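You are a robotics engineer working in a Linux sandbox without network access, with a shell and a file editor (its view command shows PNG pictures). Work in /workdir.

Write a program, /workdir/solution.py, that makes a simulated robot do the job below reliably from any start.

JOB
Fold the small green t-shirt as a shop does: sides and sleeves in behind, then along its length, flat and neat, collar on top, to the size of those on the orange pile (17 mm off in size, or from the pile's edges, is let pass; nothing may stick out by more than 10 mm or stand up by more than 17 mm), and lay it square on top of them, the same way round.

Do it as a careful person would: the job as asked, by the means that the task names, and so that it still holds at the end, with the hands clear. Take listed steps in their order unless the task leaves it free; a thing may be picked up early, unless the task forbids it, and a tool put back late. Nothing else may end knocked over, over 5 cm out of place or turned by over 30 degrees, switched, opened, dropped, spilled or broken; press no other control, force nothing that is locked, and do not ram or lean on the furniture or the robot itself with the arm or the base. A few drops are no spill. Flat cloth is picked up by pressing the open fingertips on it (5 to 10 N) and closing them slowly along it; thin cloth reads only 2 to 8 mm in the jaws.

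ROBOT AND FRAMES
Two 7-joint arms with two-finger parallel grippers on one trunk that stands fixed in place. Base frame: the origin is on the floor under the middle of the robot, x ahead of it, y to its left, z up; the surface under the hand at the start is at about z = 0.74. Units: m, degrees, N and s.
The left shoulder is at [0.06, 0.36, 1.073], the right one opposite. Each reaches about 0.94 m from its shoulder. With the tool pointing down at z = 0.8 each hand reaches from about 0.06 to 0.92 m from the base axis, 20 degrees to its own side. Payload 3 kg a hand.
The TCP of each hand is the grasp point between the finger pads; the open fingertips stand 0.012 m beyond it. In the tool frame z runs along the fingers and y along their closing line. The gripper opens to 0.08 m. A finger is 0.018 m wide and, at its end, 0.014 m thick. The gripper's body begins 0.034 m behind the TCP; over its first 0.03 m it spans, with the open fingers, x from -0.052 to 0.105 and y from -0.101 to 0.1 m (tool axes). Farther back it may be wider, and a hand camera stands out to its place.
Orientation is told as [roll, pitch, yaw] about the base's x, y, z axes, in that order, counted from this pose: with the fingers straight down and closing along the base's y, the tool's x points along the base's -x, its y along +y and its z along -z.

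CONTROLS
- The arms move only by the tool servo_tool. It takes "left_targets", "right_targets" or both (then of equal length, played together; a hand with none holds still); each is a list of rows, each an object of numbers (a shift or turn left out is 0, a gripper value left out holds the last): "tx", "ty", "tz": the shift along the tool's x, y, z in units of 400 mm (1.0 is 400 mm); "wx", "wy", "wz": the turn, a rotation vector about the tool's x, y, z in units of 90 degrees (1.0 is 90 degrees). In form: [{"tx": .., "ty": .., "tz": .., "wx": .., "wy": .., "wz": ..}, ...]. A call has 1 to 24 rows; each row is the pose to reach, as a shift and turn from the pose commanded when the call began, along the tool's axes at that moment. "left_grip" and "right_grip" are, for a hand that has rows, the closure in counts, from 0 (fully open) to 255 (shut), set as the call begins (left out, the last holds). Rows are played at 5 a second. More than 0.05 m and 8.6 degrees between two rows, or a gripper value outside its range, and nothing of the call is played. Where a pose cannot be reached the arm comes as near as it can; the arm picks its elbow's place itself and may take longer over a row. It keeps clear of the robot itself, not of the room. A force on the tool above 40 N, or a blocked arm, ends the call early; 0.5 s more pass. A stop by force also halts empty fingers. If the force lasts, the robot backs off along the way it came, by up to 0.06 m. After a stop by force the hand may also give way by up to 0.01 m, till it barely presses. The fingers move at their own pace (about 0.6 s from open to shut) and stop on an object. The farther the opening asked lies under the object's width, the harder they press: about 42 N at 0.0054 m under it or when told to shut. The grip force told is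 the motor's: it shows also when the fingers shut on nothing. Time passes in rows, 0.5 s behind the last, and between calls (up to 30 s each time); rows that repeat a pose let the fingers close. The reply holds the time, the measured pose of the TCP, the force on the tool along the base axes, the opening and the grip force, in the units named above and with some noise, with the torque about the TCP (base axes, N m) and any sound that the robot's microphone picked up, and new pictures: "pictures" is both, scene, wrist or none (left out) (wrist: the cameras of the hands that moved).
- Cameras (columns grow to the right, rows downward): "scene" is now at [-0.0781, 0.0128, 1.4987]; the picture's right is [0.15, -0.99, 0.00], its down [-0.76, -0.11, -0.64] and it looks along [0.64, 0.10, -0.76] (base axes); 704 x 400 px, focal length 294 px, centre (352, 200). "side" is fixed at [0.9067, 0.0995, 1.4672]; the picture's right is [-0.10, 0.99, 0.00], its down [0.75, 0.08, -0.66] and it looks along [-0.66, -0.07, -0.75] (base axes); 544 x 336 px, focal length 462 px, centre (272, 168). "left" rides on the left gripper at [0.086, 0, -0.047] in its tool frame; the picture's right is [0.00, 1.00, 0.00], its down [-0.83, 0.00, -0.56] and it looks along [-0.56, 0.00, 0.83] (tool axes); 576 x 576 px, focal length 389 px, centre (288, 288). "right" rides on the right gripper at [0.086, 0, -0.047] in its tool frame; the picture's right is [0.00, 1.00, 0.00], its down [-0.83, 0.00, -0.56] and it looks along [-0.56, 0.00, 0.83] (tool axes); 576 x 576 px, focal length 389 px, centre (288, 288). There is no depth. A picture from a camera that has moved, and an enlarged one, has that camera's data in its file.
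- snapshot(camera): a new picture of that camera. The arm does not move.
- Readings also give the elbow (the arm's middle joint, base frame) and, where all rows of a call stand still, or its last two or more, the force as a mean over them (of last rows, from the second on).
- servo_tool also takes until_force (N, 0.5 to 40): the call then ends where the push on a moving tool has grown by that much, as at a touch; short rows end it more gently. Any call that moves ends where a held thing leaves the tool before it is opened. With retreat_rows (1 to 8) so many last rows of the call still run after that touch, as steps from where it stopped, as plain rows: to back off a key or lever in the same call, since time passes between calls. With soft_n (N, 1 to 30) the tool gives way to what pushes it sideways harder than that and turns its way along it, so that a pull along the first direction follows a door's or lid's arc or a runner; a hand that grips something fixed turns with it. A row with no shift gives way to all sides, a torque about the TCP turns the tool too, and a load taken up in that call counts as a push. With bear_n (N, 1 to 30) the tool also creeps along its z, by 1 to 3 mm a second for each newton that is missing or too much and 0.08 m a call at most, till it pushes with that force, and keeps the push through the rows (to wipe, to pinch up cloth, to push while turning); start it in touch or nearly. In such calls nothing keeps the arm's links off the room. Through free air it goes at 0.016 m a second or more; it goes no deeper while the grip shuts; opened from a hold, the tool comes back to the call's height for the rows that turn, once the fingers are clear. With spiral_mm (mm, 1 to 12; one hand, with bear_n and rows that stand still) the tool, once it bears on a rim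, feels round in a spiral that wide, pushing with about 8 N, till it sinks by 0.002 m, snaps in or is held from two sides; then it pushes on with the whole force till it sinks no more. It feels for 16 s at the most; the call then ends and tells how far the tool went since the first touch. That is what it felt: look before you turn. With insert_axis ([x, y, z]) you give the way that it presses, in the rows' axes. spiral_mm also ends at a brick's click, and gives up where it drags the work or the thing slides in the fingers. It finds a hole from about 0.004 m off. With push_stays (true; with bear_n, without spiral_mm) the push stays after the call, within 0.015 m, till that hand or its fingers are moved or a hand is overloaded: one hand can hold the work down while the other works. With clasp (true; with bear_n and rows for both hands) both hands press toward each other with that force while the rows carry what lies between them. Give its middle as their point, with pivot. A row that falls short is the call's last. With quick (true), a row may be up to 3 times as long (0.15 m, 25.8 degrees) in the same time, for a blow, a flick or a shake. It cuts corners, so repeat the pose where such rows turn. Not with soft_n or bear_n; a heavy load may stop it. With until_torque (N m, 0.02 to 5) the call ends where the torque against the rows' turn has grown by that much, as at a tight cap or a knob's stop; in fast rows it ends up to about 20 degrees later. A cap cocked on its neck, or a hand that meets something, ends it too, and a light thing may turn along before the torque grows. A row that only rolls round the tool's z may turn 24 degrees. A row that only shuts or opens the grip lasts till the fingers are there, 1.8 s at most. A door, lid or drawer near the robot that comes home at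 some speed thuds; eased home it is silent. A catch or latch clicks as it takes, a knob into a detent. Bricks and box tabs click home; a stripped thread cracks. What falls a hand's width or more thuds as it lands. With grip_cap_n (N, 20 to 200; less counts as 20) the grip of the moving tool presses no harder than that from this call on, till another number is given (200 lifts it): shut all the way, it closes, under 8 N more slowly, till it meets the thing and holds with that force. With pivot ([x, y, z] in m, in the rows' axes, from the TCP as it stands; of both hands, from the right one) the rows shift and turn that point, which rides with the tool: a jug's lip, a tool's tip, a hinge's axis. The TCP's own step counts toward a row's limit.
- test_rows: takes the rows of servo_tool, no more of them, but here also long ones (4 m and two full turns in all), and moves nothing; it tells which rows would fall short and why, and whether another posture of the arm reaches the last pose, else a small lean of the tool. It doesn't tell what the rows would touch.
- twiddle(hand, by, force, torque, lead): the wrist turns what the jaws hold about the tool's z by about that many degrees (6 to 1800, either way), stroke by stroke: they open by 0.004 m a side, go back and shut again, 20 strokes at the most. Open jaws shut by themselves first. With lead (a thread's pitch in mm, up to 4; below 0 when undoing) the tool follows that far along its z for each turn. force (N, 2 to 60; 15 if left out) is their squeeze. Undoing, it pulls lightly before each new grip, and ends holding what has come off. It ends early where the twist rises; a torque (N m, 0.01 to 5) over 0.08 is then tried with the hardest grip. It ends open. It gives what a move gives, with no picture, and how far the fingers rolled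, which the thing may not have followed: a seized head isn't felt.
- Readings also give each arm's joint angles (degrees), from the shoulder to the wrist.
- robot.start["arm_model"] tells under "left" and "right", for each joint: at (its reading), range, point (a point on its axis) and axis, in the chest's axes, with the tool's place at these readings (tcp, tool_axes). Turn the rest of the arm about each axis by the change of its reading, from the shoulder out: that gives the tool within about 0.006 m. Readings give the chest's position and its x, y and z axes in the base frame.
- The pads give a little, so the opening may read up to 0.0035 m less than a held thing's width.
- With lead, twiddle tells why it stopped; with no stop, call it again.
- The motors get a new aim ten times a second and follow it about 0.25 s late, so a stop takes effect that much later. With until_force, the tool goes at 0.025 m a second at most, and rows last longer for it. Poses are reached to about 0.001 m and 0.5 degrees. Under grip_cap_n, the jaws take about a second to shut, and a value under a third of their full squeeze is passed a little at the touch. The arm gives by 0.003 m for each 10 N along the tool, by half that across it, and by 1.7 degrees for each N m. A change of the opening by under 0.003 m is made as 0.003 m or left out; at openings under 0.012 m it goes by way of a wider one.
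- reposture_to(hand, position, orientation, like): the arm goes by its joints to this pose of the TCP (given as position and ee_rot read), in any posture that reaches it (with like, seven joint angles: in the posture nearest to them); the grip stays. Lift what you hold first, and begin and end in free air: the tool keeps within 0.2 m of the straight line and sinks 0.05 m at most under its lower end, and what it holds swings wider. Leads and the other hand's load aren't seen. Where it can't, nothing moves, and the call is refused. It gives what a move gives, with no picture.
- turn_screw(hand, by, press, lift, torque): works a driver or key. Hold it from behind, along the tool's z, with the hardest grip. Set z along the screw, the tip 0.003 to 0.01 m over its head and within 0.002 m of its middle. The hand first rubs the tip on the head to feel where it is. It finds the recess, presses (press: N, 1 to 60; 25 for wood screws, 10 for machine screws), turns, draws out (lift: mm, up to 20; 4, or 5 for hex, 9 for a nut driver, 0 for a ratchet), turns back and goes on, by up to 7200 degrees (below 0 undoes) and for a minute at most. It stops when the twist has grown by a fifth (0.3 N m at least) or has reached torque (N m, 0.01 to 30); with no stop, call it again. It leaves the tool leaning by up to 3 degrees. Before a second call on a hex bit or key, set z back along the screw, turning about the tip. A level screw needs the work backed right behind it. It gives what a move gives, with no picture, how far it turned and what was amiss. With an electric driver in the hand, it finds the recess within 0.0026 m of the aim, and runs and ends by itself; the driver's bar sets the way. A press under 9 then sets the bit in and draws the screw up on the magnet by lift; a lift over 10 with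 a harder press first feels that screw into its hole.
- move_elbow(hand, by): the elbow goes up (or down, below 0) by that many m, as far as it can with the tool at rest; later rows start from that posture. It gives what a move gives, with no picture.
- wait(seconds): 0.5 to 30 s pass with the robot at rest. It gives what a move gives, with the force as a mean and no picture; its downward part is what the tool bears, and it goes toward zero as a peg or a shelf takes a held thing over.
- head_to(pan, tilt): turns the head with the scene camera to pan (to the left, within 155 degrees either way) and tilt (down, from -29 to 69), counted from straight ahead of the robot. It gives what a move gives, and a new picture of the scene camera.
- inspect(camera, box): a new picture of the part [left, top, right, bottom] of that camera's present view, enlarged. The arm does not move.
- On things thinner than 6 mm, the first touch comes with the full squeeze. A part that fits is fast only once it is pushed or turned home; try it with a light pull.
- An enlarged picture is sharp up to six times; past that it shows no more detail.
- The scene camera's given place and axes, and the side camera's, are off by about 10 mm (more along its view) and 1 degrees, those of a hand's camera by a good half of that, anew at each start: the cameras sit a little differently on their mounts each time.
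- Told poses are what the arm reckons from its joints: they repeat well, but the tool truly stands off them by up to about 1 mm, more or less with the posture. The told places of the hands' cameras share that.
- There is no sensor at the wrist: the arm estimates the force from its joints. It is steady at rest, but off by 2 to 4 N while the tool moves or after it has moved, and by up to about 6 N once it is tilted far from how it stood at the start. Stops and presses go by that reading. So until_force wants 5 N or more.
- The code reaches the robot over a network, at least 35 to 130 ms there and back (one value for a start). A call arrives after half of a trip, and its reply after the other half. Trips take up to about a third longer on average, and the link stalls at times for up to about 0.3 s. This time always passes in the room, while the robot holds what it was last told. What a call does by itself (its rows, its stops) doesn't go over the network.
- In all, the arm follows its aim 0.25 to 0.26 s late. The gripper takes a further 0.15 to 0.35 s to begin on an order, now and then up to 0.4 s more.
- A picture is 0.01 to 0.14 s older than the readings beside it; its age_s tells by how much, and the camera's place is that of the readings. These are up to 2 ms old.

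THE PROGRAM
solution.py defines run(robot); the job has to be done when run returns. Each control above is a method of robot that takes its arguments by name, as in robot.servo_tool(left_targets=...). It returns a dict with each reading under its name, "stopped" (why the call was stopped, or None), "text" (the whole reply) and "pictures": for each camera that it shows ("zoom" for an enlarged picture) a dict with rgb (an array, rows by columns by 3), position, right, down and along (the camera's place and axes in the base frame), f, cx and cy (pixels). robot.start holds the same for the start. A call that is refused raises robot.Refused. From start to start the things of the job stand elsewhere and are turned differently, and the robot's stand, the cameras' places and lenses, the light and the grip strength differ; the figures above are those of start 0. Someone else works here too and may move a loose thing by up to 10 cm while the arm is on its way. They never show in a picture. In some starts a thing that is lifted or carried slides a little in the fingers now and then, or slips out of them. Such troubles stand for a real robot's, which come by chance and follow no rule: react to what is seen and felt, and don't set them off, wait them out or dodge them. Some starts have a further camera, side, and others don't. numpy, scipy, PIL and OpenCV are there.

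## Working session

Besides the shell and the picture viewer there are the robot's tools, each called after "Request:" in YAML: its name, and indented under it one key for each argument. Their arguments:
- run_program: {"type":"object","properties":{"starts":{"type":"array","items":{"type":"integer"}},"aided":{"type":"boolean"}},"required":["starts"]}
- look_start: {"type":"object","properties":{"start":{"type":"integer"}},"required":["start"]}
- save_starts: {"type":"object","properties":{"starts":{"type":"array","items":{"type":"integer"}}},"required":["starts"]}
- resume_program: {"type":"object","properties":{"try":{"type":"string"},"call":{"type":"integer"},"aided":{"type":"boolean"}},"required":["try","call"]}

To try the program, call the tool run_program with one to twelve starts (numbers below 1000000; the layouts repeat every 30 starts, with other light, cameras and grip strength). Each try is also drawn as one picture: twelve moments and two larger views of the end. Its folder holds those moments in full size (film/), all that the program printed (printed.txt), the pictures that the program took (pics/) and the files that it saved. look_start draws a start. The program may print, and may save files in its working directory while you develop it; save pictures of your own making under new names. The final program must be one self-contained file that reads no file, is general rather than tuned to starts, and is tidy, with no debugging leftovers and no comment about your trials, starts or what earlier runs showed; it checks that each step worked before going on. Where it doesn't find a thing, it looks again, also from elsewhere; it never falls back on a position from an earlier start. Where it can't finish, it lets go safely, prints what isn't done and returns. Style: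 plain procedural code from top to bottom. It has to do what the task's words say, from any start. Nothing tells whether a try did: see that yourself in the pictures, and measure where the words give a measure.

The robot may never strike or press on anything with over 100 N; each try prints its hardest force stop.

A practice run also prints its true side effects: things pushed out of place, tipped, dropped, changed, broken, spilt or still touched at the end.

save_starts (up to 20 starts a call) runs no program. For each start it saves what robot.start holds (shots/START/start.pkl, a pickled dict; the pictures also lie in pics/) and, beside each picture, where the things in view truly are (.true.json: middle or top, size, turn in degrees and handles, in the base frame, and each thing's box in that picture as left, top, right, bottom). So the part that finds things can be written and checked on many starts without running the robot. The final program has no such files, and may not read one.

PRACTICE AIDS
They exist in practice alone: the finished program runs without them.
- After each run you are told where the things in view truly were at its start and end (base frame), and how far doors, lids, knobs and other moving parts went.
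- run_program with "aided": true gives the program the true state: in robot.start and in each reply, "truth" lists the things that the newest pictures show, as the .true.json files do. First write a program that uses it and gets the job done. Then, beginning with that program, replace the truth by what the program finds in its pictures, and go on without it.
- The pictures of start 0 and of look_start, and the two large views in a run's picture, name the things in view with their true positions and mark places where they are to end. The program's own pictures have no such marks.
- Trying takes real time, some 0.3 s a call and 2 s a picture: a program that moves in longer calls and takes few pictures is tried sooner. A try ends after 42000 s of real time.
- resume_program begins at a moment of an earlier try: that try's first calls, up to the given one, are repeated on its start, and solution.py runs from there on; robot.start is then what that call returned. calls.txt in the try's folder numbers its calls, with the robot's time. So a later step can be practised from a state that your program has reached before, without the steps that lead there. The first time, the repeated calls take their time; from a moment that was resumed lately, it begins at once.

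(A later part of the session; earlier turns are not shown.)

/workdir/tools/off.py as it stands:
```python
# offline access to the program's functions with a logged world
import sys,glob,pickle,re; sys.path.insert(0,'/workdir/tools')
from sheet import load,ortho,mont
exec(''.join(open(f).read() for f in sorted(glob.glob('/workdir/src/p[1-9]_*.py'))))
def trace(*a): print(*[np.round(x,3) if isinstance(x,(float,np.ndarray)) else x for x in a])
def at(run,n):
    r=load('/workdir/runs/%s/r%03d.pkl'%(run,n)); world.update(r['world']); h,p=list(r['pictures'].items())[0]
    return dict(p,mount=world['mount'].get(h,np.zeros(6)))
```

```bash
cd /workdir && cat src/p5_grip.py src/p6_spread.py
```

```text
# ---------------------------------------------------------------- taking hold of cloth and putting it down

def pinch_pose(hand, place, way, yaw_wanted, scoop=0.0, lean_wanted=0, floor=TABLE):
    """The pose that pinches at a place, closing as nearly along a way as the arm's reach allows, and what that costs."""
    best, least = None, np.inf
    for twist in sorted(range(-90, 91, 15), key=abs):
        for yaw in heading(way) + twist + np.array([-450, -270, -90, 90, 270]):
            for lean in sorted(range(-40, 41, 4), key=abs):
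                cost = abs(twist) + abs(lean - lean_wanted) + 0.1 * abs(yaw - yaw_wanted)
                if cost < least and -195 < yaw * SIDE[hand] < 45:
                    pose = make_pose(place, floor + 0.016, yaw, lean * toward(yaw) - scoop * toward(heading(way) + twist))
                    if reaches(hand, pose) and reaches(hand, shifted(pose, up=0.06)) and headroom(pose) > 0.005:
                        best, least = pose, cost
    return best, least


def pinch(poses, opening, least_width, floor=TABLE):
    """Presses the open fingertips on the cloth and shuts them; each hand has to get least_width of it."""
    if any(pose is None for pose in poses.values()):
        raise Setback("the cloth lies out of reach")
    onto_table = max(0, *(table_edge(pose[1]) + 0.008 + opening / 2 * abs(toward(pose[3])[1]) - pose[0] for pose in poses.values()))
    at_height = lambda z: {hand: shifted(pose, (onto_table, 0), z - pose[2]) for hand, pose in poses.items()}
    try:
        if any(holds(hand) for hand in HANDS if hand not in poses):
            move(at_height(floor + 0.14), step=0.08, turn=18, opening=opening, quick=True)
            move(at_height(floor + 0.07))
        else:
            travel(at_height(floor + 0.07), opening)
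        move(at_height(TABLE + 0.02), step=0.01, until_force=10)
        stay(poses, hold=2, bear_n=7)
        stay(poses, opening=0, bear_n=7)
        if not all(holds(hand) for hand in poses):
            stay(poses, hold=3, bear_n=7)
    except Setback as setback:
        raise Missed(setback)
    widths = [world["reading"][hand + "_grip_width"] for hand in poses]
    trace("pinch", widths)
    if min(widths) < least_width:
        stay(poses, opening=opening)
        move({hand: shifted(pose_of(hand), up=0.07) for hand in poses})
        raise Missed("the fingers caught too little cloth")


def holds(hand):
    return 0.001 < world["reading"][hand + "_grip_width"] < 0.015


def carry(paths, step=0.045, **options):
    move({hand: [leaned(hand, pose) for pose in path] for hand, path in paths.items()}, step=step, **options)
    if not all(holds(hand) for hand in paths):
        raise Setback("the cloth slipped out of the fingers")


def shed(hands):
    """Tips the open hands to both sides over the work place, so that cloth hooked on a finger pad slides off."""
    park([hand for hand in HANDS if hand not in hands])
    over = {hand: make_pose(work_line() + [0.1, 0.08 * len(hands) * SIDE[hand]], TABLE + 0.2, 0) for hand in hands}
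    move({hand: [leaned(hand, shifted(pose_of(hand), up=0.1)), leaned(hand, over[hand])] for hand in hands})
    for lean in (-70, 0, 70, 0):
        with suppress(FellShort):
            move({hand: [leaned(hand, over[hand] + [0, 0, up, 0, 0, lean]) for up in (0, 0.07, 0)] for hand in hands},
                 step=0.08, turn=18, opening=0.08, quick=True)


def let_go(hands, wipe, opening=0.02):
    """Opens the fingers a little, wipes them off the cloth, which leaves the pinched spot flat, and feels that they are empty."""
    stay(hands, opening=opening)
    for part in (1.0, 0.5, 0.0):
        wiped = {hand: leaned(hand, shifted(pose_of(hand), part * np.array(wipe))) if part else pose_of(hand) for hand in hands}
        if all(headroom(pose) > 0.004 for pose in wiped.values()):
            break
    try:
        move({hand: [pose, leaned(hand, shifted(pose, up=0.085))] for hand, pose in wiped.items()}, step=0.03)
    except FellShort:
        return park()
    stay(hands, opening=0)
    if hooked := [hand for hand in hands if holds(hand)]:
        shed(hooked)
        raise Setback("the cloth caught on a finger")


def splay(span):
    """How far hands that work this close together lean their wrists apart."""
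    return np.clip(200 * (0.2 - span), 0, 16)


def pinch_pair(spots, opening, least_width, scoop=0.0):
    """Pinches two spots, each a place and a closing way, with the hands side by side."""
    spots = sorted(spots, key=lambda spot: -spot[0][1])
    line = spots[0][0] - spots[1][0]
    pinch({hand: pinch_pose(hand, *spot, heading(line) - 90 - 90 * SIDE[hand], scoop, splay(np.linalg.norm(line)))[0]
           for hand, spot in zip(HANDS, spots)}, opening, least_width)
    return pair_grasp()


def pair_grasp():
    """How the two hands hold the cloth: their middle, span, the way they face and their yaws counted from that."""
    left, right = pose_of("left"), pose_of("right")
    facing = heading(left - right) - 90
    return {"middle": (left + right)[:2] / 2, "span": np.linalg.norm((left - right)[:2]), "facing": facing,
            "left": left[3] - facing, "right": right[3] - facing}


def carry_pair(grasp, waypoints, **options):
    """Carries with both hands through waypoints, each the hands' middle, their height and the way they face."""
    paths = {hand: [] for hand in HANDS}
    for middle, z, facing in waypoints:
        for hand in HANDS:
            outward = SIDE[hand] * toward(facing + 90)
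            paths[hand].append(make_pose(middle + grasp["span"] / 2 * outward, z, facing + grasp[hand], -splay(grasp["span"]) * outward))
    carry(paths, **options)


def pull_taut(grasp, waypoint, most):
    """Moves the hands apart till the cloth between them pulls, and gives the grasp as it then is."""
    carry_pair(dict(grasp, span=grasp["span"] + most), [waypoint], step=0.005, until_force=5)
    taut = pair_grasp()
    trace("span", grasp["span"], taut["span"])
    return dict(grasp, middle=taut["middle"], facing=taut["facing"], span=grasp["span"] + 0.9 * (taut["span"] - grasp["span"]) - 0.003)


def laying_path(end, way, length, drag, floor, facing, last=0.019):
    """Waypoints that bring hanging cloth down along a way so that it lies straight, with the hands at end."""
    return [(end - back * way, floor + up, facing) for back, up in (
        (length + drag, length + 0.04), (length + drag - 0.01, length - 0.02), (0.095, last + 0.04), (0.035, last + 0.006), (0, last))]


def put_down_and_clear():
    """Lowers whatever is still held onto the table, lets it go and parks the hands."""
    holding = [hand for hand in HANDS if holds(hand)]
    try:
        if holding and max(pose_of(hand)[2] for hand in holding) > TABLE + 0.06:
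            park([hand for hand in HANDS if hand not in holding])
            shift = work_middle() - np.mean([pose_of(hand)[:2] for hand in holding], axis=0)
            move({hand: [leaned(hand, make_pose(pose_of(hand)[:2] + shift, z, pose_of(hand)[3]))
                         for z in (max(pose_of(hand)[2], TABLE + 0.15), TABLE + 0.07)] for hand in holding})
        if holding:
            let_go(holding, (0, 0), 0.04)
    except Setback as setback:
        print(f"While putting the shirt down: {setback}.")
    for clearing in (lambda: stay(HANDS, opening=0.04), park):
        try:
            clearing()
        except Setback as setback:
            print(f"While clearing the hands: {setback}.")


# ---------------------------------------------------------------- spreading the shirt out

def farthest(y, reach):
    """How far ahead the right hand gets at y, within that reach of its shoulder."""
    return SHOULDER["right"][0] + np.sqrt(max(reach ** 2 - (y - SHOULDER["right"][1]) ** 2, 0.1))


def work_line():
    """Where the spread shirt's hem is to lie: near the robot, with room for a finger before it and the sleeves clear of the pile."""
    y = np.clip(pile_corners(world["pile"])[:, 1].max() + SLEEVE_ROOM, 0.05, 0.19)
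    return np.array([max(0.42, table_edge(y) + np.interp(table_edge(y), (0.45, 0.5), (0.045, 0.025))), y])


def work_middle():
    return work_line() + [0.17, 0]


def lift_to(grasp, waypoint):
    place, z, _ = waypoint
    carry_pair(grasp, [(grasp["middle"], max(TABLE + 0.1, pose_of("left")[2]), grasp["facing"]),
                       ((grasp["middle"] + place) / 2, z + 0.03, 0), (place, z + 0.01, 0), waypoint], hold=2)


def lay_toward_robot(grasp, length, drag, far_x, wipe, swing=False):
    """Lays what hangs from both hands out towards the robot, from no farther than far_x; a swing lands its end farther out."""
    end, way = work_line() + [0.03, 0], np.array([-1.0, 0])
    path = laying_path(end, way, min(length, far_x - end[0]), drag, TABLE, 0)
    far = path[0][0]
    if swing:
        carry_pair(grasp, [(far + 0.3 * way, TABLE + length + 0.04, 0)], hold=2)
        carry_pair(grasp, [(far, TABLE + length + 0.03, 0), (far, TABLE + length - 0.1, 0)], step=0.14, turn=24, quick=True)
        carry_pair(grasp, path[2:])
    else:
        lift_to(grasp, (far, TABLE + length + 0.03, 0))
        carry_pair(grasp, [(far, TABLE + length - 0.01, 0)] + path[1:])
    let_go(HANDS, wipe * way)


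def shake_out(shirt, choice):
    """Hangs the shirt from one tip, takes its lowest end with the other hand and lays it down stretched between them."""
    spokes = shirt["points"] - shirt["middle"]
    length = np.linalg.norm(spokes, axis=1)
    tips = np.flatnonzero(length == np.max([np.roll(length, k) for k in range(-20, 21)], axis=0))
    tips = sorted(tips, key=lambda tip: 0.3 * spokes[tip, 1] - length[tip])
    poses = [pinch_pose("right", shirt["points"][tip] - 0.014 * unit(spokes[tip]), unit(spokes[tip]), 0)[0] for tip in tips
             if shirt["points"][tip, 0] > table_edge(shirt["points"][tip, 1]) + 0.02]
    poses = [pose for pose in poses if pose is not None]
    if not poses:
        return take_to_middle(shirt)
    hold_by_tip_and_tail(poses[choice % len(poses)])


def take_to_middle(shirt):
    """Lifts the shirt by its nearest spot that lies well on the table or on the pile, and puts it down at the work place."""
    depth = cv2.distanceTransform(shirt["mask"].astype(np.uint8), cv2.DIST_L2, 5) * CELL
    spots = MAP_ORIGIN + np.argwhere(depth > min(0.03, 0.8 * depth.max())) * CELL
    outside = outside_pile(spots)
    awkward = ((outside > -0.04) & (outside < 0.05)) | (spots[:, 0] < table_edge(spots[:, 1]) + 0.03)
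    best = (np.linalg.norm(spots - work_line(), axis=1) + awkward).argmin()
    floor = TABLE + PILE_HEIGHT * (outside[best] < 0)
    poses = {hand: pinch_pose(hand, spots[best], toward(90), 0, floor=floor)[0] for hand in HANDS}
    hand = "right" if poses["left"] is None or spots[best, 1] < -0.2 else "left"
    pinch({hand: poses[hand]}, 0.04, 0.001, floor)
    yaw = pose_of(hand)[3]
    carry({hand: [shifted(pose_of(hand), up=0.33)] + [make_pose(work_middle(), TABLE + up, yaw) for up in (0.4, 0.07)]})
    let_go([hand], (0, 0), 0.05)


def hold_by_tip_and_tail(tip):
    pinch({"right": tip}, 0.04, 0.001)
    x, y = work_line() + [0.12, 0]
    y = min(y + 0.12, np.sqrt(0.8 ** 2 - (x - 0.06) ** 2) - 0.36)
    carry({"right": [shifted(pose_of("right"), up=0.1)] + [make_pose((x, y + aside), TABLE + up, 0) for aside, up in (
        (-0.15, 0.3), (0, 0.53), (-0.03, 0.40), (-0.37, 0.21))]})
    move({"left": viewpoint("left", (x, y - 0.06), 0.36)}, step=0.08, turn=18, quick=True)
    tail = shirt_in(photograph("left"), TABLE + 0.008)
    if not tail:
        raise Setback("the hanging end of the shirt is not to be seen")
    end = tail["points"][tail["points"][:, 1].argmax()]
    if np.linalg.norm(end - pose_of("right")[:2]) < 0.24:
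        raise Setback("the shirt still hangs in a bundle")
    way = unit(end - tail["points"][np.linalg.norm(tail["points"] - end, axis=1) < 0.05].mean(axis=0))
    trace("tail", end, way)
    pinch({"left": pinch_pose("left", end - 0.012 * way, way, 0)[0]}, 0.04, 0.001)
    grasp = dict(pair_grasp(), span=0.36)
    grasp["right"] = 0.0
    carry_pair(grasp, [(work_middle(), TABLE + 0.36, 0)])
    grasp = pull_taut(grasp, (work_middle(), TABLE + 0.36, 0), 0.18)
    lay_toward_robot(grasp, 0.31, 0.05, farthest(work_line()[1] - 0.15, 0.765) + 0.07, 0.02)


def hold_by_shoulders(shirt, frame):
    """Hangs the shirt from above its side seams and trails its hem over the table, which lays the hem flat."""
    spots = []
    for side in (1, -1):
        way = unit(0.5 * side * frame["u"] - frame["v"])
        place = on_shirt(frame, 0.148 * side, 0.066)
        spots.append((place + (edge_from(shirt, place, way) - 0.014) * way, way))
    grasp = pinch_pair(spots, 0.04, 0.0019)
    grasp["span"] += 0.008
    y = work_line()[1]
    end = np.array([max(0.335 + y / 3, table_edge(y) - 0.06), y])
    path = [(end + [back, 0], TABLE + up, 0) for back, up in ((0.46, 0.385), (0.37, 0.335), (0.07, 0.06), (0, 0.025))]
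    back = table_edge(y) + 0.06 - end[0]
    if back > 0:
        path += [(end + [back / 2, 0], TABLE + 0.03 + back / 3, 0), (end + [back, 0], TABLE + 0.035, 0)]
    lift_to(grasp, path[0])
    carry_pair(grasp, path[1:])
    let_go(HANDS, (-0.015, 0))


def hem_corner(shirt, frame, side, half_width=HALF_WIDTH):
    """The seen corner of the hem on one side."""
    inside = on_shirt(frame, side * (half_width - 0.022), LENGTH - 0.022)
    return inside + sum(way * edge_from(shirt, inside, way) for way in (side * frame["u"], frame["v"]))


def hold_by_hem(shirt, frame):
    """Hangs the shirt from the corners of its hem and lays it out with the hem towards the robot."""
    spots = [(hem_corner(shirt, frame, side) - 0.015 * side * frame["u"] - 0.014 * frame["v"], frame["v"]) for side in (1, -1)]
    grasp = pinch_pair(spots, 0.04, 0.0017, scoop=3)
    above = (work_middle(), TABLE + 0.43, 0)
    lift_to(grasp, above)
    far_x = farthest(work_line()[1] - 0.15, 0.912) - 0.045
    lay_toward_robot(pull_taut(grasp, above, 0.03), 0.40, 0.045, far_x, 0.04, swing=far_x < work_line()[0] + 0.385)


def side_paths(places, trails, outward):
    """For each hand its pinch on a side of the shirt and its way after it.

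    The hand at the hem leans back to pass under the other arm, and if need be towards its own side as well.
    """
    plans = []
    for hands, far_yaw, near_tilt in product((HANDS, HANDS[::-1]), (0, 180), (0, 18)):
        paths, cost = {}, far_yaw / 20
        for hand, place, trail, yaw, lean, tilt in zip(hands, places, trails, (far_yaw, 0), (0, 20), (0, near_tilt)):
            pose, strain = pinch_pose(hand, place, outward, -yaw * SIDE[hand], lean_wanted=lean)
            if pose is not None:
                paths[hand] = [pose] + [leaned(hand, make_pose(*step, pose[3], pose[4:] - [0, tilt * SIDE[hand]])) for step in trail]
                cost += strain + 0.7 * np.linalg.norm((paths[hand][-1] - pose)[4:])
        if len(paths) == 2 and min(headroom(pose) for path in paths.values() for pose in path) > 0.004:
            gap = min(gap_between(dict(zip(paths, poses))) for poses in zip(*paths.values()))
            plans.append((cost + 1000 * max(0, -gap), paths))
    plans = [paths for _, paths in sorted(plans, key=lambda plan: plan[0])]
    if not plans:
        raise Setback("a side of the shirt lies out of reach")
    approach = lambda hand, pose: [leaned(hand, shifted(pose, (0, 0.12 * SIDE[hand]), 0.13)), shifted(pose, up=0.06)]
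    return next((paths for paths in plans if all_in_reach({hand: approach(hand, path[0]) + path for hand, path in paths.items()})), plans[0])


def carry_side(places, trails, outward):
    """Pinches a side of the shirt at two places, takes them along their trails and lets go."""
    park()
    paths = side_paths(places, trails, outward)
    pinch({hand: path[0] for hand, path in paths.items()}, 0.04, 0.0015)
    with suppress(FellShort):                               # the next look tells whether it went far enough
        carry({hand: path[1:] for hand, path in paths.items()}, step=0.035)
    let_go(HANDS, -0.035 * outward)


def turn_over(shirt, frame):
    """Lifts the flat shirt by its right side, or by its left one if it lies far out, and lays it down as one turns a page."""
    side, across = (1, 0.15) if frame["collar"][0] > 0.93 else (-1, 0.31)
    way = -side * frame["u"]
    places = [on_shirt(frame, 0.14 * side, np.clip(frame["collar"][0] - 0.73, 0.11, 0.2) if side < 0 else 0.13),
              hem_corner(shirt, frame, side) + 0.016 * (way - frame["v"])]
    trails = [[(place, TABLE + 0.1), (place, TABLE + 0.42)]
              + [step[:2] for step in laying_path(place + across * way, way, 0.31, 0.02, TABLE, 0, last=0.026)] for place in places]
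    carry_side(places, trails, -way)


def sleeve_reach(shirt, frame, side):
    return np.max(side * (shirt["points"] - frame["collar"]) @ frame["u"])


def sleeve_stroke(hand, frame):
    """The first and last pose of a stroke along the sleeve on the hand's side, so high that only raised cloth is met."""
    way, cuff = SIDE[hand] * frame["u"] + frame["v"] / 3, on_shirt(frame, 0.255 * SIDE[hand], 0.157)
    for length in (0.14, 0.12, 0.1):
        first = pinch_pose(hand, cuff - length * way, left_of(way), -90 * SIDE[hand])[0]
        if first is not None:
            stroke = np.array([first, leaned(hand, make_pose(cuff, first[2], first[3]))])
            stroke[:, 2] = TOUCH + 0.007 + 0.0001 * np.linalg.norm(stroke[:, 4:], axis=1)
            if min(headroom(pose) for pose in np.linspace(*stroke, 10)) > 0.003:
                return stroke
    return None


def brush_sleeve(frame, side):
    """Holds the shirt down with one hand and strokes a sleeve outward with the other."""
    hand, other = HANDS[::side]
    holder = pinch_pose(other, on_shirt(frame, -0.09 * side, 0.17), frame["v"], 90 * side)[0]
    stroke = sleeve_stroke(hand, frame)
    if holder is None or stroke is None:
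        raise Missed("a sleeve lies out of reach")
    travel({hand: shifted(stroke[0], up=0.06), other: shifted(holder, up=0.06)}, 0.03)
    move({other: shifted(holder, up=0.004)}, step=0.01, until_force=10)
    stay([other], hold=2, bear_n=7, push_stays=True)
    move({hand: stroke}, step=0.015)
    move({name: shifted(pose_of(name), up=0.06) for name in HANDS}, step=0.03)


def spread_out():
    """Works the shirt open till it lies flat and face down with its hem towards the robot."""
    last, shakes, turns, hem_holds, misses, brushed_at = None, 0, 0, 0, 0, {}
    for _ in range(24):
        shirt = find_shirt(work_middle() + [0.04, 0])
        body, hem, top = read_outline(shirt)
        body["u"] = body["u"] * np.sign(body["u"][1])
        straight = body["v"][0] < -0.95 and np.linalg.norm(on_shirt(body, 0, LENGTH) - work_line()) < 0.06
        face_up = straight and shirt["front_up"] and body["score"] > 0.75
        face_down = straight and not shirt["front_up"] and body["score"] > 0.9 - 0.02 * hem_holds
        hem_shows = hem["score"] > (0.72 if last == "shoulders" and hem["v"][0] > 0.9 else 0.8)
        sleeves = {side: sleeve_reach(shirt, body, side) for side in (1, -1)}
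        # A cuff that is tucked under does not yield to brushing; it ends up inside the fold.
        brushed_at = {side: reach for side, reach in brushed_at.items() if sleeves[side] < 0.228}
        to_brush = [side for side in sleeves if brushed_at.get(side, 0) + 0.025 < sleeves[side] < 0.228]
        trace("look", last, body["score"], hem["score"], top["score"], shirt["front_up"], shirt["area"], list(sleeves.values()))
        try:
            if face_up and turns < 2:
                last, turns, hem_holds, brushed_at = "side", turns + 1, 0, {}
                turn_over(shirt, body)
            elif face_down and to_brush and last != "side":
                last, brushed_at[to_brush[0]] = "brush", sleeves[to_brush[0]]
                brush_sleeve(body, to_brush[0])
            elif face_down and min(sleeves.values()) > 0.175:
                return
            elif hem_shows and not face_up and hem_holds < 4 and (last != "hem" or body["score"] > 0.7):
                last, hem_holds = "hem", hem_holds + 1
                hold_by_hem(shirt, hem)
            elif top["score"] > 0.75 and not face_up and last != "shoulders":
                last, hem_holds, brushed_at = "shoulders", 0, {}
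                hold_by_shoulders(shirt, top)
            else:
                last, shakes, turns, hem_holds, brushed_at = "ends", shakes + 1, 0, 0, {}
                shake_out(shirt, (shakes - 1) // 2)
        except Setback as setback:
            print(f"Spreading the shirt: {setback}.")
            if isinstance(setback, Missed):
                misses += 1
                last = None if misses % 3 else last
            put_down_and_clear()
    raise Setback("the shirt would not lie flat")
```

```bash
cd /workdir && cp -r src src_039 && cp solution.py solution_039.py
```

```text
(no output)
```

Request:
run_program:
  starts: [1068,1069,1070,1071,1072,1073,1074,1075,1076,1077,1078,1079]
  aided: false

```text
start 1068: the program ran to its end; ended at 455 s after 236 calls; force stops 0; side effects: none; picture: runs/039_start1068/film.png
truly, at the start (base frame, m): small green t-shirt middle [0.619, 0.004, 0.766], its own corners (two of the hem, then the upper outer ends) [[0.635, -0.007, 0.741], [0.616, 0.057, 0.741], [0.603, 0.097, 0.745], [0.665, -0.084, 0.741]], the middle of its top edge [0.647, 0.115, 0.741], 24% lying open; folded orange t-shirt middle [0.565, -0.301, 0.771], turned -118.0 degrees; folded orange t-shirt middle [0.574, -0.298, 0.75], turned -120.0 degrees
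truly, at the end (base frame, m): small green t-shirt middle [0.547, -0.298, 0.795], its own corners (two of the hem, then the upper outer ends) [[0.631, -0.323, 0.785], [0.616, -0.344, 0.789], [0.596, -0.259, 0.795], [0.551, -0.356, 0.791]], the middle of its top edge [0.645, -0.359, 0.785], 27% lying open; folded orange t-shirt middle [0.562, -0.309, 0.771], turned -118.0 degrees; folded orange t-shirt middle [0.571, -0.305, 0.75], turned -120.0 degrees
Within the limit: the shirt is off the pile's size or edges by 5 mm.
Within the limit: the shirt sticks out by 4 mm.
Within the limit: the shirt stands up by 4 mm.

start 1069: the program ran to its end; ended at 982 s after 492 calls; force stops 0; side effects: none; picture: runs/039_start1069/film.png
truly, at the start (base frame, m): small green t-shirt middle [0.704, -0.02, 0.766], its own corners (two of the hem, then the upper outer ends) [[0.722, -0.025, 0.741], [0.682, 0.029, 0.741], [0.657, 0.063, 0.745], [0.777, -0.086, 0.741]], the middle of its top edge [0.691, 0.094, 0.741], 24% lying open; folded orange t-shirt middle [0.738, -0.345, 0.771], turned -105.0 degrees; folded orange t-shirt middle [0.748, -0.345, 0.75], turned -107.0 degrees
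truly, at the end (base frame, m): small green t-shirt middle [0.723, -0.333, 0.795], its own corners (two of the hem, then the upper outer ends) [[0.797, -0.355, 0.785], [0.8, -0.377, 0.785], [0.787, -0.304, 0.801], [0.737, -0.317, 0.791]], the middle of its top edge [0.822, -0.392, 0.786], 27% lying open
This attempt is given up: the shirt sticks out by 13 mm.
Spreading the shirt: the shirt still hangs in a bundle.
Within the limit: the shirt is off the pile's size or edges by 10 mm.
Within the limit: the shirt sticks out by 8 mm.
Within the limit: the shirt stands up by 8 mm.

start 1070: the program ran to its end; ended at 395 s after 210 calls; force stops 0; side effects: none; picture: runs/039_start1070/film.png
truly, at the start (base frame, m): small green t-shirt middle [0.62, -0.098, 0.766], its own corners (two of the hem, then the upper outer ends) [[0.637, -0.107, 0.741], [0.611, -0.045, 0.741], [0.594, -0.006, 0.745], [0.676, -0.179, 0.741]], the middle of its top edge [0.635, 0.016, 0.741], 24% lying open; folded orange t-shirt middle [0.573, -0.389, 0.771], turned -112.0 degrees; folded orange t-shirt middle [0.582, -0.385, 0.75], turned -115.0 degrees
truly, at the end (base frame, m): small green t-shirt middle [0.556, -0.389, 0.795], its own corners (two of the hem, then the upper outer ends) [[0.636, -0.388, 0.792], [0.591, -0.456, 0.79], [0.6, -0.359, 0.802], [0.576, -0.45, 0.798]], the middle of its top edge [0.669, -0.447, 0.783], 28% lying open; folded orange t-shirt middle [0.57, -0.397, 0.771], turned -117.0 degrees; folded orange t-shirt middle [0.58, -0.393, 0.75], turned -118.0 degrees
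Within the limit: the shirt is off the pile's size or edges by 11 mm.
Within the limit: the shirt sticks out by 6 mm.
Within the limit: the shirt stands up by 6 mm.

start 1071: the program ran to its end; ended at 374 s after 206 calls; force stops 0; side effects: none; picture: runs/039_start1071/film.png
truly, at the start (base frame, m): small green t-shirt middle [0.545, -0.045, 0.766], its own corners (two of the hem, then the upper outer ends) [[0.56, -0.056, 0.741], [0.543, 0.008, 0.741], [0.531, 0.049, 0.745], [0.589, -0.134, 0.741]], the middle of its top edge [0.575, 0.066, 0.741], 24% lying open; folded orange t-shirt middle [0.653, -0.415, 0.771], turned -89.0 degrees; folded orange t-shirt middle [0.663, -0.411, 0.75], turned -91.0 degrees
truly, at the end (base frame, m): small green t-shirt middle [0.64, -0.412, 0.795], its own corners (two of the hem, then the upper outer ends) [[0.735, -0.386, 0.785], [0.71, -0.435, 0.799], [0.664, -0.351, 0.796], [0.673, -0.45, 0.793]], the middle of its top edge [0.75, -0.424, 0.783], 27% lying open; folded orange t-shirt middle [0.655, -0.418, 0.771], turned -91.0 degrees; folded orange t-shirt middle [0.665, -0.415, 0.75], turned -93.0 degrees
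Within the limit: the shirt is off the pile's size or edges by 9 mm.
Within the limit: the shirt sticks out by 5 mm.
Within the limit: the shirt stands up by 5 mm.

start 1072: the program ran to its end; ended at 406 s after 220 calls; force stops 0; side effects: none; picture: runs/039_start1072/film.png
truly, at the start (base frame, m): small green t-shirt middle [0.581, -0.039, 0.766], its own corners (two of the hem, then the upper outer ends) [[0.6, -0.043, 0.741], [0.559, 0.01, 0.741], [0.533, 0.043, 0.745], [0.656, -0.104, 0.741]], the middle of its top edge [0.567, 0.075, 0.741], 24% lying open; folded orange t-shirt middle [0.513, -0.409, 0.771], turned -114.0 degrees; folded orange t-shirt middle [0.522, -0.404, 0.75], turned -117.0 degrees
truly, at the end (base frame, m): small green t-shirt middle [0.489, -0.404, 0.794], its own corners (two of the hem, then the upper outer ends) [[0.574, -0.403, 0.783], [0.558, -0.455, 0.786], [0.543, -0.383, 0.802], [0.524, -0.464, 0.793]], the middle of its top edge [0.587, -0.468, 0.783], 29% lying open; folded orange t-shirt middle [0.501, -0.414, 0.771], turned -115.0 degrees; folded orange t-shirt middle [0.511, -0.41, 0.75], turned -117.0 degrees
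Within the limit: the shirt is off the pile's size or edges by 8 mm.
Within the limit: the shirt sticks out by 6 mm.
Within the limit: the shirt stands up by 4 mm.

start 1073: the program ran to its end; ended at 1881 s after 921 calls; force stops 0; side effects: none; picture: runs/039_start1073/film.png
truly, at the start (base frame, m): small green t-shirt middle [0.585, 0.116, 0.766], its own corners (two of the hem, then the upper outer ends) [[0.6, 0.103, 0.741], [0.587, 0.169, 0.741], [0.579, 0.21, 0.745], [0.623, 0.024, 0.741]], the middle of its top edge [0.624, 0.224, 0.741], 24% lying open; folded orange t-shirt middle [0.521, -0.227, 0.771], turned -68.0 degrees; folded orange t-shirt middle [0.529, -0.219, 0.75], turned -71.0 degrees
truly, at the end (base frame, m): small green t-shirt middle [0.505, -0.23, 0.795], its own corners (two of the hem, then the upper outer ends) [[0.561, -0.165, 0.791], [0.574, -0.234, 0.797], [0.522, -0.176, 0.804], [0.509, -0.19, 0.799]], the middle of its top edge [0.617, -0.209, 0.783], 27% lying open; folded orange t-shirt middle [0.521, -0.227, 0.771], turned -68.0 degrees; folded orange t-shirt middle [0.529, -0.219, 0.75], turned -71.0 degrees
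This attempt is given up: the shirt is off the pile's size or edges by 17 mm.
Spreading the shirt: the fingers caught too little cloth.
Spreading the shirt: the shirt still hangs in a bundle.
Spreading the shirt: the cloth lies out of reach.
Spreading the shirt: the cloth caught on a finger.
This attempt is given up: the shirt is off the pile's size or edges by 16 mm.
Spreading the shirt: the shirt still hangs in a bundle.
This attempt is given up: the shirt is off the pile's size or edges by 17 mm.
Within the limit: the shirt is off the pile's size or edges by 5 mm.
Within the limit: the shirt sticks out by 6 mm.
Within the limit: the shirt stands up by 8 mm.

start 1074: the program ran to its end; ended at 876 s after 441 calls; force stops 0; side effects: none; picture: runs/039_start1074/film.png
truly, at the start (base frame, m): small green t-shirt middle [0.69, -0.08, 0.766], its own corners (two of the hem, then the upper outer ends) [[0.708, -0.085, 0.741], [0.669, -0.031, 0.741], [0.643, 0.003, 0.745], [0.763, -0.146, 0.741]], the middle of its top edge [0.677, 0.034, 0.741], 24% lying open; folded orange t-shirt middle [0.663, -0.304, 0.771], turned -100.0 degrees; folded orange t-shirt middle [0.672, -0.306, 0.75], turned -103.0 degrees
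truly, at the end (base frame, m): small green t-shirt middle [0.66, -0.299, 0.795], its own corners (two of the hem, then the upper outer ends) [[0.76, -0.286, 0.786], [0.732, -0.35, 0.784], [0.719, -0.263, 0.804], [0.693, -0.268, 0.798]], the middle of its top edge [0.771, -0.317, 0.783], 27% lying open; folded orange t-shirt middle [0.667, -0.308, 0.771], turned -104.0 degrees
This attempt is given up: the shirt sticks out by 18 mm.
Within the limit: the shirt is off the pile's size or edges by 6 mm.
Within the limit: the shirt sticks out by 4 mm.
Within the limit: the shirt stands up by 7 mm.

start 1075: the program ran to its end; ended at 392 s after 209 calls; force stops 0; side effects: none; picture: runs/039_start1075/film.png
truly, at the start (base frame, m): small green t-shirt middle [0.711, -0.141, 0.766], its own corners (two of the hem, then the upper outer ends) [[0.728, -0.147, 0.741], [0.693, -0.09, 0.741], [0.671, -0.054, 0.745], [0.778, -0.213, 0.741]], the middle of its top edge [0.708, -0.026, 0.741], 24% lying open; folded orange t-shirt middle [0.704, -0.413, 0.771], turned -86.0 degrees; folded orange t-shirt middle [0.717, -0.406, 0.75], turned -88.0 degrees
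truly, at the end (base frame, m): small green t-shirt middle [0.683, -0.422, 0.796], its own corners (two of the hem, then the upper outer ends) [[0.771, -0.388, 0.785], [0.767, -0.461, 0.785], [0.717, -0.381, 0.806], [0.704, -0.474, 0.796]], the middle of its top edge [0.8, -0.419, 0.783], 25% lying open; folded orange t-shirt middle [0.699, -0.42, 0.771], turned -89.0 degrees; folded orange t-shirt middle [0.709, -0.416, 0.75], turned -91.0 degrees
Within the limit: the shirt is off the pile's size or edges by 5 mm.
Within the limit: the shirt sticks out by 7 mm.
Within the limit: the shirt stands up by 7 mm.

start 1076: the program ran to its end; ended at 524 s after 272 calls; force stops 0; side effects: none; picture: runs/039_start1076/film.png
truly, at the start (base frame, m): small green t-shirt middle [0.702, -0.003, 0.766], its own corners (two of the hem, then the upper outer ends) [[0.721, -0.007, 0.741], [0.679, 0.046, 0.741], [0.653, 0.078, 0.745], [0.778, -0.066, 0.741]], the middle of its top edge [0.686, 0.111, 0.741], 24% lying open; folded orange t-shirt middle [0.713, -0.23, 0.771], turned -110.0 degrees; folded orange t-shirt middle [0.723, -0.227, 0.75], turned -113.0 degrees
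truly, at the end (base frame, m): small green t-shirt middle [0.712, -0.199, 0.795], its own corners (two of the hem, then the upper outer ends) [[0.806, -0.223, 0.791], [0.799, -0.256, 0.786], [0.757, -0.155, 0.8], [0.694, -0.198, 0.788]], the middle of its top edge [0.816, -0.245, 0.783], 26% lying open
Spreading the shirt: an edge of the shirt is not where it was expected.
Within the limit: the shirt is off the pile's size or edges by 7 mm.
Within the limit: the shirt sticks out by 6 mm.
Within the limit: the shirt stands up by 7 mm.

start 1077: the program ran to its end; ended at 332 s after 183 calls; force stops 0; side effects: none; picture: runs/039_start1077/film.png
truly, at the start (base frame, m): small green t-shirt middle [0.579, 0.03, 0.766], its own corners (two of the hem, then the upper outer ends) [[0.595, 0.018, 0.741], [0.578, 0.083, 0.741], [0.567, 0.124, 0.745], [0.622, -0.059, 0.741]], the middle of its top edge [0.611, 0.14, 0.741], 24% lying open; folded orange t-shirt middle [0.591, -0.334, 0.771], turned -63.0 degrees; folded orange t-shirt middle [0.598, -0.329, 0.75], turned -66.0 degrees
truly, at the end (base frame, m): small green t-shirt middle [0.577, -0.339, 0.795], its own corners (two of the hem, then the upper outer ends) [[0.641, -0.275, 0.788], [0.649, -0.329, 0.793], [0.58, -0.278, 0.795], [0.607, -0.364, 0.798]], the middle of its top edge [0.69, -0.296, 0.783], 27% lying open; folded orange t-shirt middle [0.591, -0.334, 0.771], turned -63.0 degrees; folded orange t-shirt middle [0.598, -0.329, 0.75], turned -66.0 degrees
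Within the limit: the shirt is off the pile's size or edges by 5 mm.
Within the limit: the shirt sticks out by 5 mm.
Within the limit: the shirt stands up by 6 mm.

start 1078: the program ran to its end; ended at 1149 s after 556 calls; force stops 0; side effects: none; picture: runs/039_start1078/film.png
truly, at the start (base frame, m): small green t-shirt middle [0.655, 0.026, 0.766], its own corners (two of the hem, then the upper outer ends) [[0.672, 0.017, 0.741], [0.648, 0.079, 0.741], [0.632, 0.118, 0.745], [0.708, -0.057, 0.741]], the middle of its top edge [0.674, 0.14, 0.741], 24% lying open; folded orange t-shirt middle [0.644, -0.365, 0.771], turned -90.0 degrees; folded orange t-shirt middle [0.654, -0.362, 0.75], turned -93.0 degrees
truly, at the end (base frame, m): small green t-shirt middle [0.624, -0.364, 0.795], its own corners (two of the hem, then the upper outer ends) [[0.715, -0.337, 0.783], [0.698, -0.4, 0.787], [0.632, -0.374, 0.794], [0.641, -0.318, 0.798]], the middle of its top edge [0.736, -0.356, 0.783], 27% lying open; folded orange t-shirt middle [0.641, -0.364, 0.771], turned -92.0 degrees; folded orange t-shirt middle [0.651, -0.362, 0.75], turned -94.0 degrees
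This attempt is given up: the shirt sticks out by 11 mm.
Spreading the shirt: an edge of the shirt is not where it was expected.
Within the limit: the shirt is off the pile's size or edges by 3 mm.
Within the limit: the shirt sticks out by 6 mm.
Within the limit: the shirt stands up by 8 mm.

start 1079: the program ran to its end; ended at 970 s after 485 calls; force stops 1, the hardest at 64 N; side effects: none; picture: runs/039_start1079/film.png
truly, at the start (base frame, m): small green t-shirt middle [0.679, 0.049, 0.766], its own corners (two of the hem, then the upper outer ends) [[0.693, 0.036, 0.741], [0.682, 0.102, 0.741], [0.675, 0.144, 0.745], [0.713, -0.044, 0.741]], the middle of its top edge [0.721, 0.156, 0.741], 24% lying open; folded orange t-shirt middle [0.671, -0.29, 0.771], turned -100.0 degrees; folded orange t-shirt middle [0.681, -0.292, 0.75], turned -103.0 degrees
truly, at the end (base frame, m): small green t-shirt middle [0.656, -0.295, 0.793], its own corners (two of the hem, then the upper outer ends) [[0.763, -0.279, 0.792], [0.744, -0.349, 0.791], [0.706, -0.263, 0.801], [0.682, -0.299, 0.786]], the middle of its top edge [0.757, -0.335, 0.786], 27% lying open; folded orange t-shirt middle [0.665, -0.296, 0.771], turned -105.0 degrees
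Trying again: a move was stopped: stopped in row 1 (left hand): the force on the tool passed its limit at 64 N (the readings are from after the stop); the commanded pose is now the measured one.
This attempt is given up: the shirt sticks out by 9 mm.
Spreading the shirt: a hand would strike the table or the pile.
Within the limit: the shirt is off the pile's size or edges by 8 mm.
Within the limit: the shirt sticks out by 7 mm.
Within the limit: the shirt stands up by 5 mm.
```

```bash
cd /workdir && md5sum solution.py solution_039.py && tail -14 tools/ends.txt && cat tools/verify.py && ls runs | grep 039
```

```text
79f2996e7631cbd103def5ebe57264d9  solution.py
79f2996e7631cbd103def5ebe57264d9  solution_039.py
037_start1054 0.646 -0.263 -72
037_start1055 0.595 -0.361 -116
038_start1056 0.708 -0.466 -105
038_start1057 0.598 -0.434 -79
038_start1058 0.701 -0.423 -110
038_start1059 0.660 -0.350 -114
038_start1060 0.627 -0.415 -110
038_start1061 0.622 -0.247 -94
038_start1062 0.583 -0.320 -70
038_start1063 0.615 -0.346 -70
038_start1064 0.800 -0.365 -104
038_start1065 0.549 -0.254 -81
038_start1066 0.490 -0.475 -110
038_start1067 0.607 -0.425 -69
# verify.py out prefix [cols width]: last view of each final-build try against the true place of the top orange shirt
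import json,os
exec(open('/workdir/tools/off.py').read())
def trace(*a): pass
def pic(f):
    p={k:(np.array(v) if isinstance(v,list) else v) for k,v in json.load(open(f[:-4]+'.json')).items()}; p['rgb']=np.ascontiguousarray(cv2.imread(f)[...,::-1]); p['hand']=f.split('_')[-1][:-4]; p['n']=int(os.path.basename(f).split('_')[0]); return p
def files(run): return sorted([f for f in glob.glob('/workdir/runs/%s/pics/*.png'%run) if '/000_' not in f],key=lambda f:int(os.path.basename(f).split('_')[0]))
def survey(run):
    global view_edge
    fs=files(run); world.update(pile=None,mount={h:np.zeros(6) for h in HANDS})
    view_edge=lambda hand,*a: dict(pic(fs.pop(0)),mount=world['mount'][hand])
    find_table_edge()
    for h in HANDS: calibrate(h)
    return fs
def mounted(f): p=pic(f); return dict(p,mount=world['mount'][p['hand']])
def topview(p,mid,way,z,half=0.15,n=600):
    g=np.linspace(half,-half,n); P=mid+g[:,None,None]*way+g[None,:,None]*left_of(way)
    im=cv2.remap(p['rgb'],to_pixels(p,P,z).astype(np.float32),None,cv2.INTER_CUBIC)[...,::-1]
    return np.ascontiguousarray(np.clip(im*(225/max(np.percentile(im,85),50)),0,255).astype(np.uint8))
if __name__=='__main__':
    ims=[];lab=[]
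    for l in open('/workdir/tools/ends.txt'):
        run,x,y,a=l.split()
        if not re.match(sys.argv[2],run): continue
        fs=survey(run); seen=pile_in(mounted(fs[0]),False)
        true=dict(middle=np.array([float(x),float(y)]),way=toward(float(a)+90),size=np.array([0.229,0.189]))
        p=mounted(fs[-1]); s=shirt_in(p,0.794); q=in_pile_axes(true,s['points'])
        e=(np.array([-q.min(0),q.max(0)])-true['size']/2)*1e3
        ang=cv2.minAreaRect((q*1e3).astype(np.float32))[2]; ang=(ang+45)%90-45
        print(run,'size',(np.ptp(q,axis=0)*1e3).round(),'fold/collar',e[:,0].round(),'right/left',e[:,1].round(),'turn %.0f'%ang,'pile seen',(seen['size']*1e3).round() if seen else None)
        im=topview(p,true['middle'],true['way'],0.794); h=(true['size']/2/0.3*600).astype(int)
        cv2.rectangle(im,(300-h[1],300-h[0]),(300+h[1],300+h[0]),(255,0,255),1); ims.append(im); lab.append(run[9:])
    cv2.imwrite(sys.argv[1],mont(ims,int(sys.argv[3]),int(sys.argv[4]),lab))
036_start1039
039_start1068
039_start1069
039_start1070
039_start1071
039_start1072
039_start1073
039_start1074
039_start1075
039_start1076
039_start1077
039_start1078
039_start1079
```

```bash
cd /workdir && cat >> tools/ends.txt <<'E'
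039_start1068 0.562 -0.309 -118
039_start1069 0.738 -0.345 -105
039_start1070 0.570 -0.397 -117
039_start1071 0.655 -0.418 -91
039_start1072 0.501 -0.414 -115
039_start1073 0.521 -0.227 -68
039_start1074 0.667 -0.308 -104
039_start1075 0.699 -0.420 -89
039_start1076 0.713 -0.230 -110
039_start1077 0.591 -0.334 -63
039_start1078 0.641 -0.364 -92
039_start1079 0.665 -0.296 -105
E
time python tools/verify.py view/v039.png 039 4 450
```

```text
039_start1068 size [230. 183.] fold/collar [ 7. -6.] right/left [-4. -2.] turn 2 pile seen [228. 187.]
039_start1069 size [232. 207.] fold/collar [ 8. -5.] right/left [12.  5.] turn -8 pile seen [224. 187.]
039_start1070 size [239. 185.] fold/collar [5. 5.] right/left [-1. -2.] turn 0 pile seen [227. 189.]
039_start1071 size [222. 185.] fold/collar [ 1. -8.] right/left [-11.   6.] turn 2 pile seen [225. 189.]
039_start1072 size [234. 195.] fold/collar [ 6. -0.] right/left [4. 2.] turn -3 pile seen [229. 190.]
039_start1073 size [231. 190.] fold/collar [ 4. -2.] right/left [ 2. -1.] turn -4 pile seen [226. 189.]
039_start1074 size [226. 186.] fold/collar [-2. -1.] right/left [-9.  6.] turn 4 pile seen [223. 187.]
039_start1075 size [227. 179.] fold/collar [ 2. -4.] right/left [-5. -4.] turn -2 pile seen [224. 189.]
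039_start1076 size [223. 185.] fold/collar [-3. -2.] right/left [-27.  23.] turn 2 pile seen [225. 190.]
039_start1077 size [231. 182.] fold/collar [ 3. -1.] right/left [-5. -2.] turn 0 pile seen [226. 187.]
039_start1078 size [225. 191.] fold/collar [ 4. -9.] right/left [1. 1.] turn -2 pile seen [224. 188.]
039_start1079 size [224. 188.] fold/collar [-0. -5.] right/left [ 5. -6.] turn -3 pile seen [225. 187.]
real	0m9.097s
user	0m7.693s
sys	0m0.746s
```

View /workdir/view/v039.png

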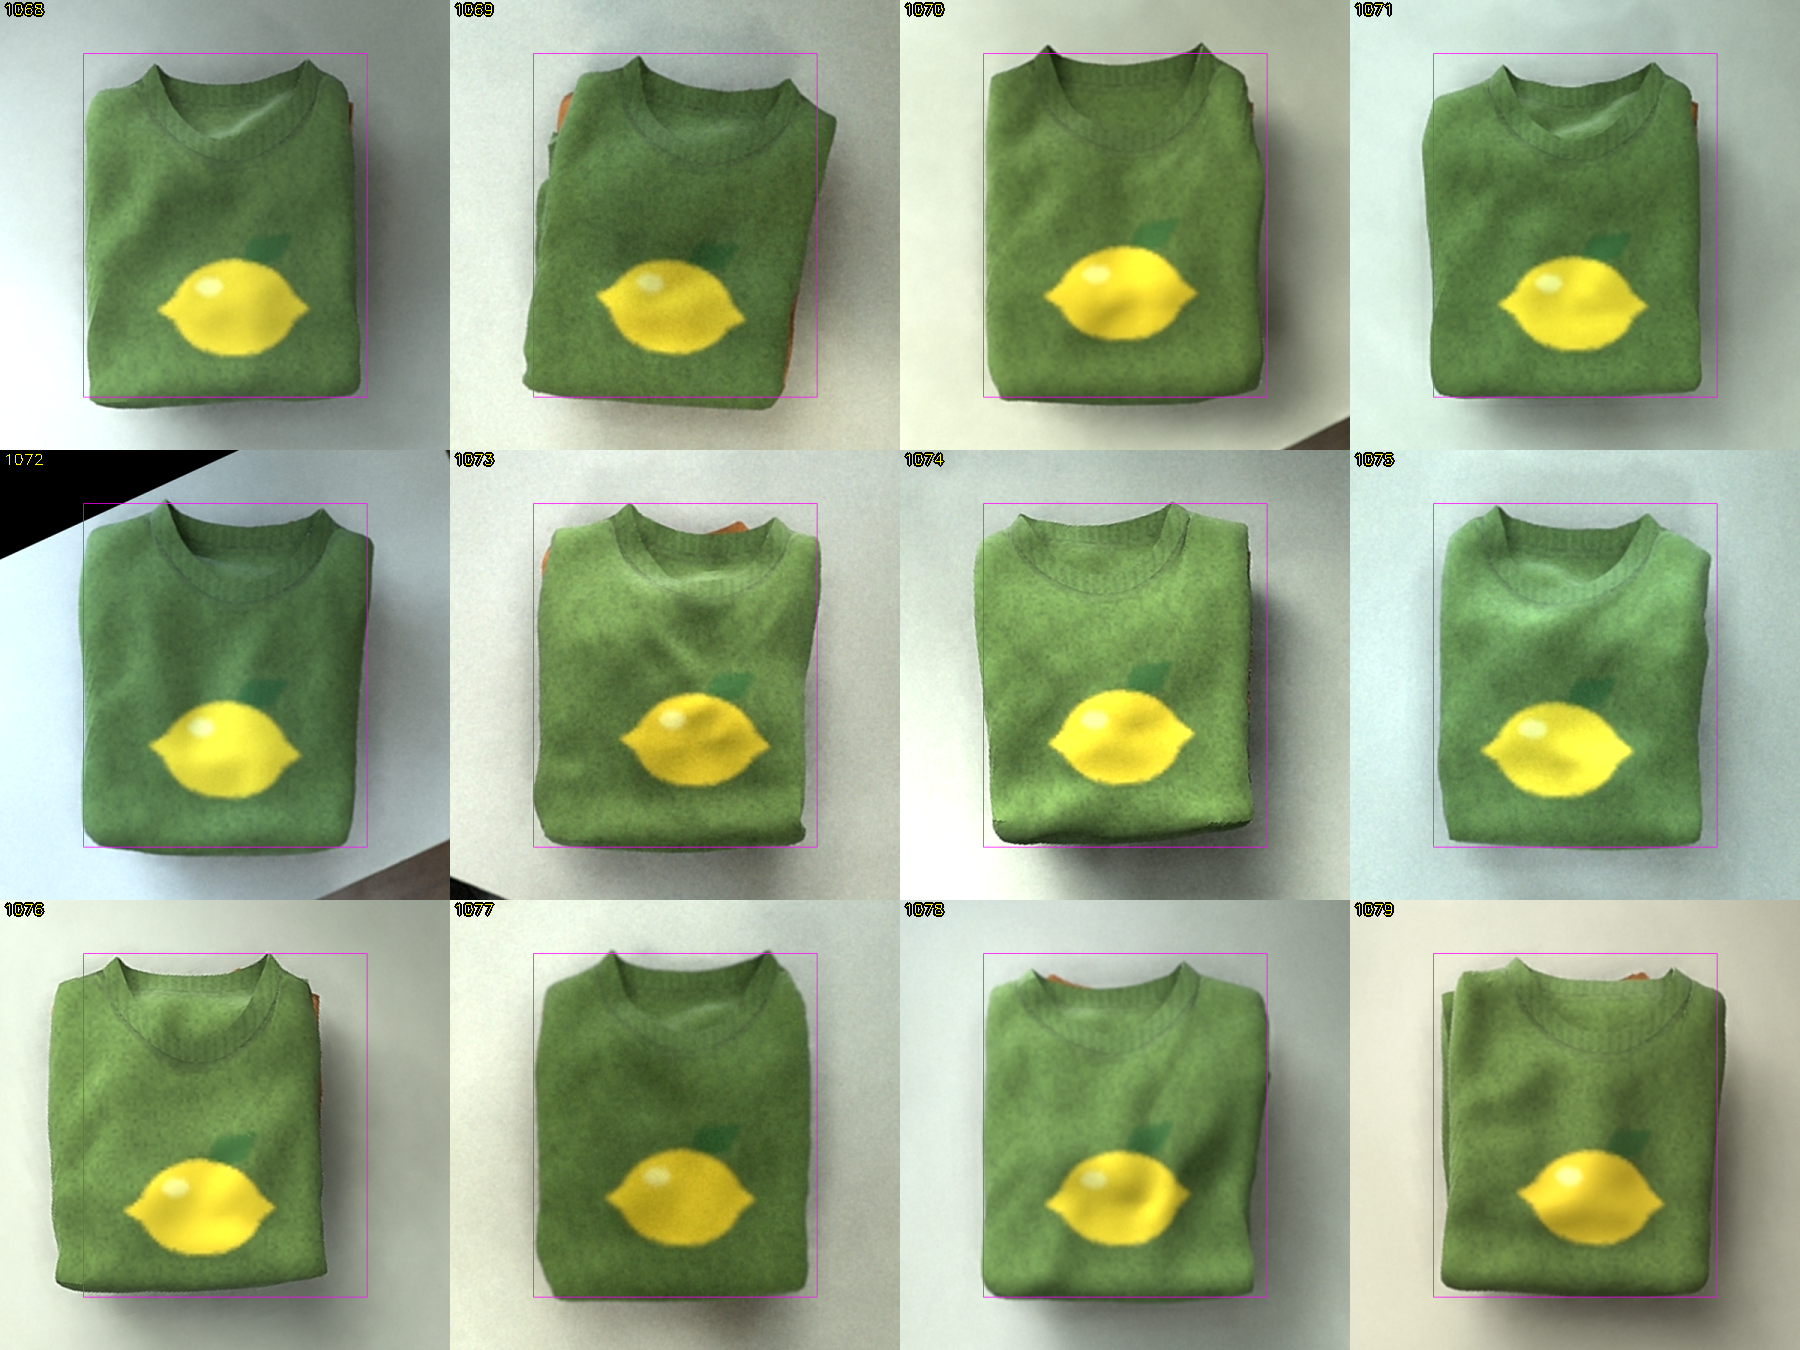

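```bash
cd /workdir && cat tools/layset.py; cat runs/039_start1079/printed.txt; grep -n -i "stop\|force" runs/039_start1079/calls.txt | cut -c1-260 | head -40
```

```text
# for every laying: the pile as measured before it, the last face-down packet view and the laid view
__name__='x'; exec(open('/workdir/tools/verify.py').read())
def packet_from(p,way,floor):
    global find_shirt
    find_shirt=lambda g,z,h: shirt_in(p,z)
    s=read_packet(None,way,floor); del s['mask']; return s
out='/workdir/view/layset.pkl'; items=pickle.load(open(out,'rb')) if os.path.exists(out) else []; done={i['run'] for i in items}
for d in sorted(glob.glob('/workdir/runs/0[234]*_start*')):
    run=d.split('/')[-1]
    if int(run[:3])<27 or run in done: continue
    if os.path.exists(d+'/log.txt'):
        log=open(d+'/log.txt').read(); k=0
        for m in re.finditer(r'^# (\d+) laid',log,re.M):
            try:
                before=log[:m.start()]; i=before.rindex('pinch_pair<lay_on_pile'); n=int(re.findall(r'^# (\d+) packet',before[:i],re.M)[-1])
                p=at(run,int(m[1])); pile=world['pile']; laid=packet_from(p,pile['way'],0.782)
                down=packet_from(at(run,n),np.array([-1.,0]),0.74); k=len(re.findall(r'^# \d+ attempt',before,re.M))
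                items.append(dict(run=run,name=run[9:]+':'+m[1],att=k,pile=pile,laid=laid,down=down,pinch=eval(re.findall(r'^# \d+ pinch (\S+)',before,re.M)[-1])))
            except Exception as e: print(run,m[1],repr(e))
    elif os.path.exists('/workdir/view/cache_%s.pkl'%run):
        Ls=sorted({L['stages'][0][0]['n']:L for L in pickle.load(open('/workdir/view/cache_%s.pkl'%run,'rb'))[::-1]}.items())
        for k,(_,L) in enumerate(Ls):
            try:
                world.update(L['world']); pd=L['stages'][-1][0]
                f=[f for f in files(run) if int(os.path.basename(f).split('_')[0])<pd['n']][-1]
                pile=pile_in(mounted(f),False)
                items.append(dict(run=run,name=run[9:]+':%d'%L['laid']['n'],att=k+1,pile=pile,laid=packet_from(L['laid'],pile['way'],0.782),down=packet_from(pd,np.array([-1.,0]),0.74),pinch=[0,0]))
            except Exception as e: print(run,k,repr(e))
pickle.dump(items,open(out,'wb')); print(len(items))
Trying again: a move was stopped: stopped in row 1 (left hand): the force on the tool passed its limit at 64 N (the readings are from after the stop); the commanded pose is now the measured one.
This attempt is given up: the shirt sticks out by 9 mm.
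Spreading the shirt: a hand would strike the table or the pile.
Within the limit: the shirt is off the pile's size or edges by 8 mm.
Within the limit: the shirt sticks out by 7 mm.
Within the limit: the shirt stands up by 5 mm.
```

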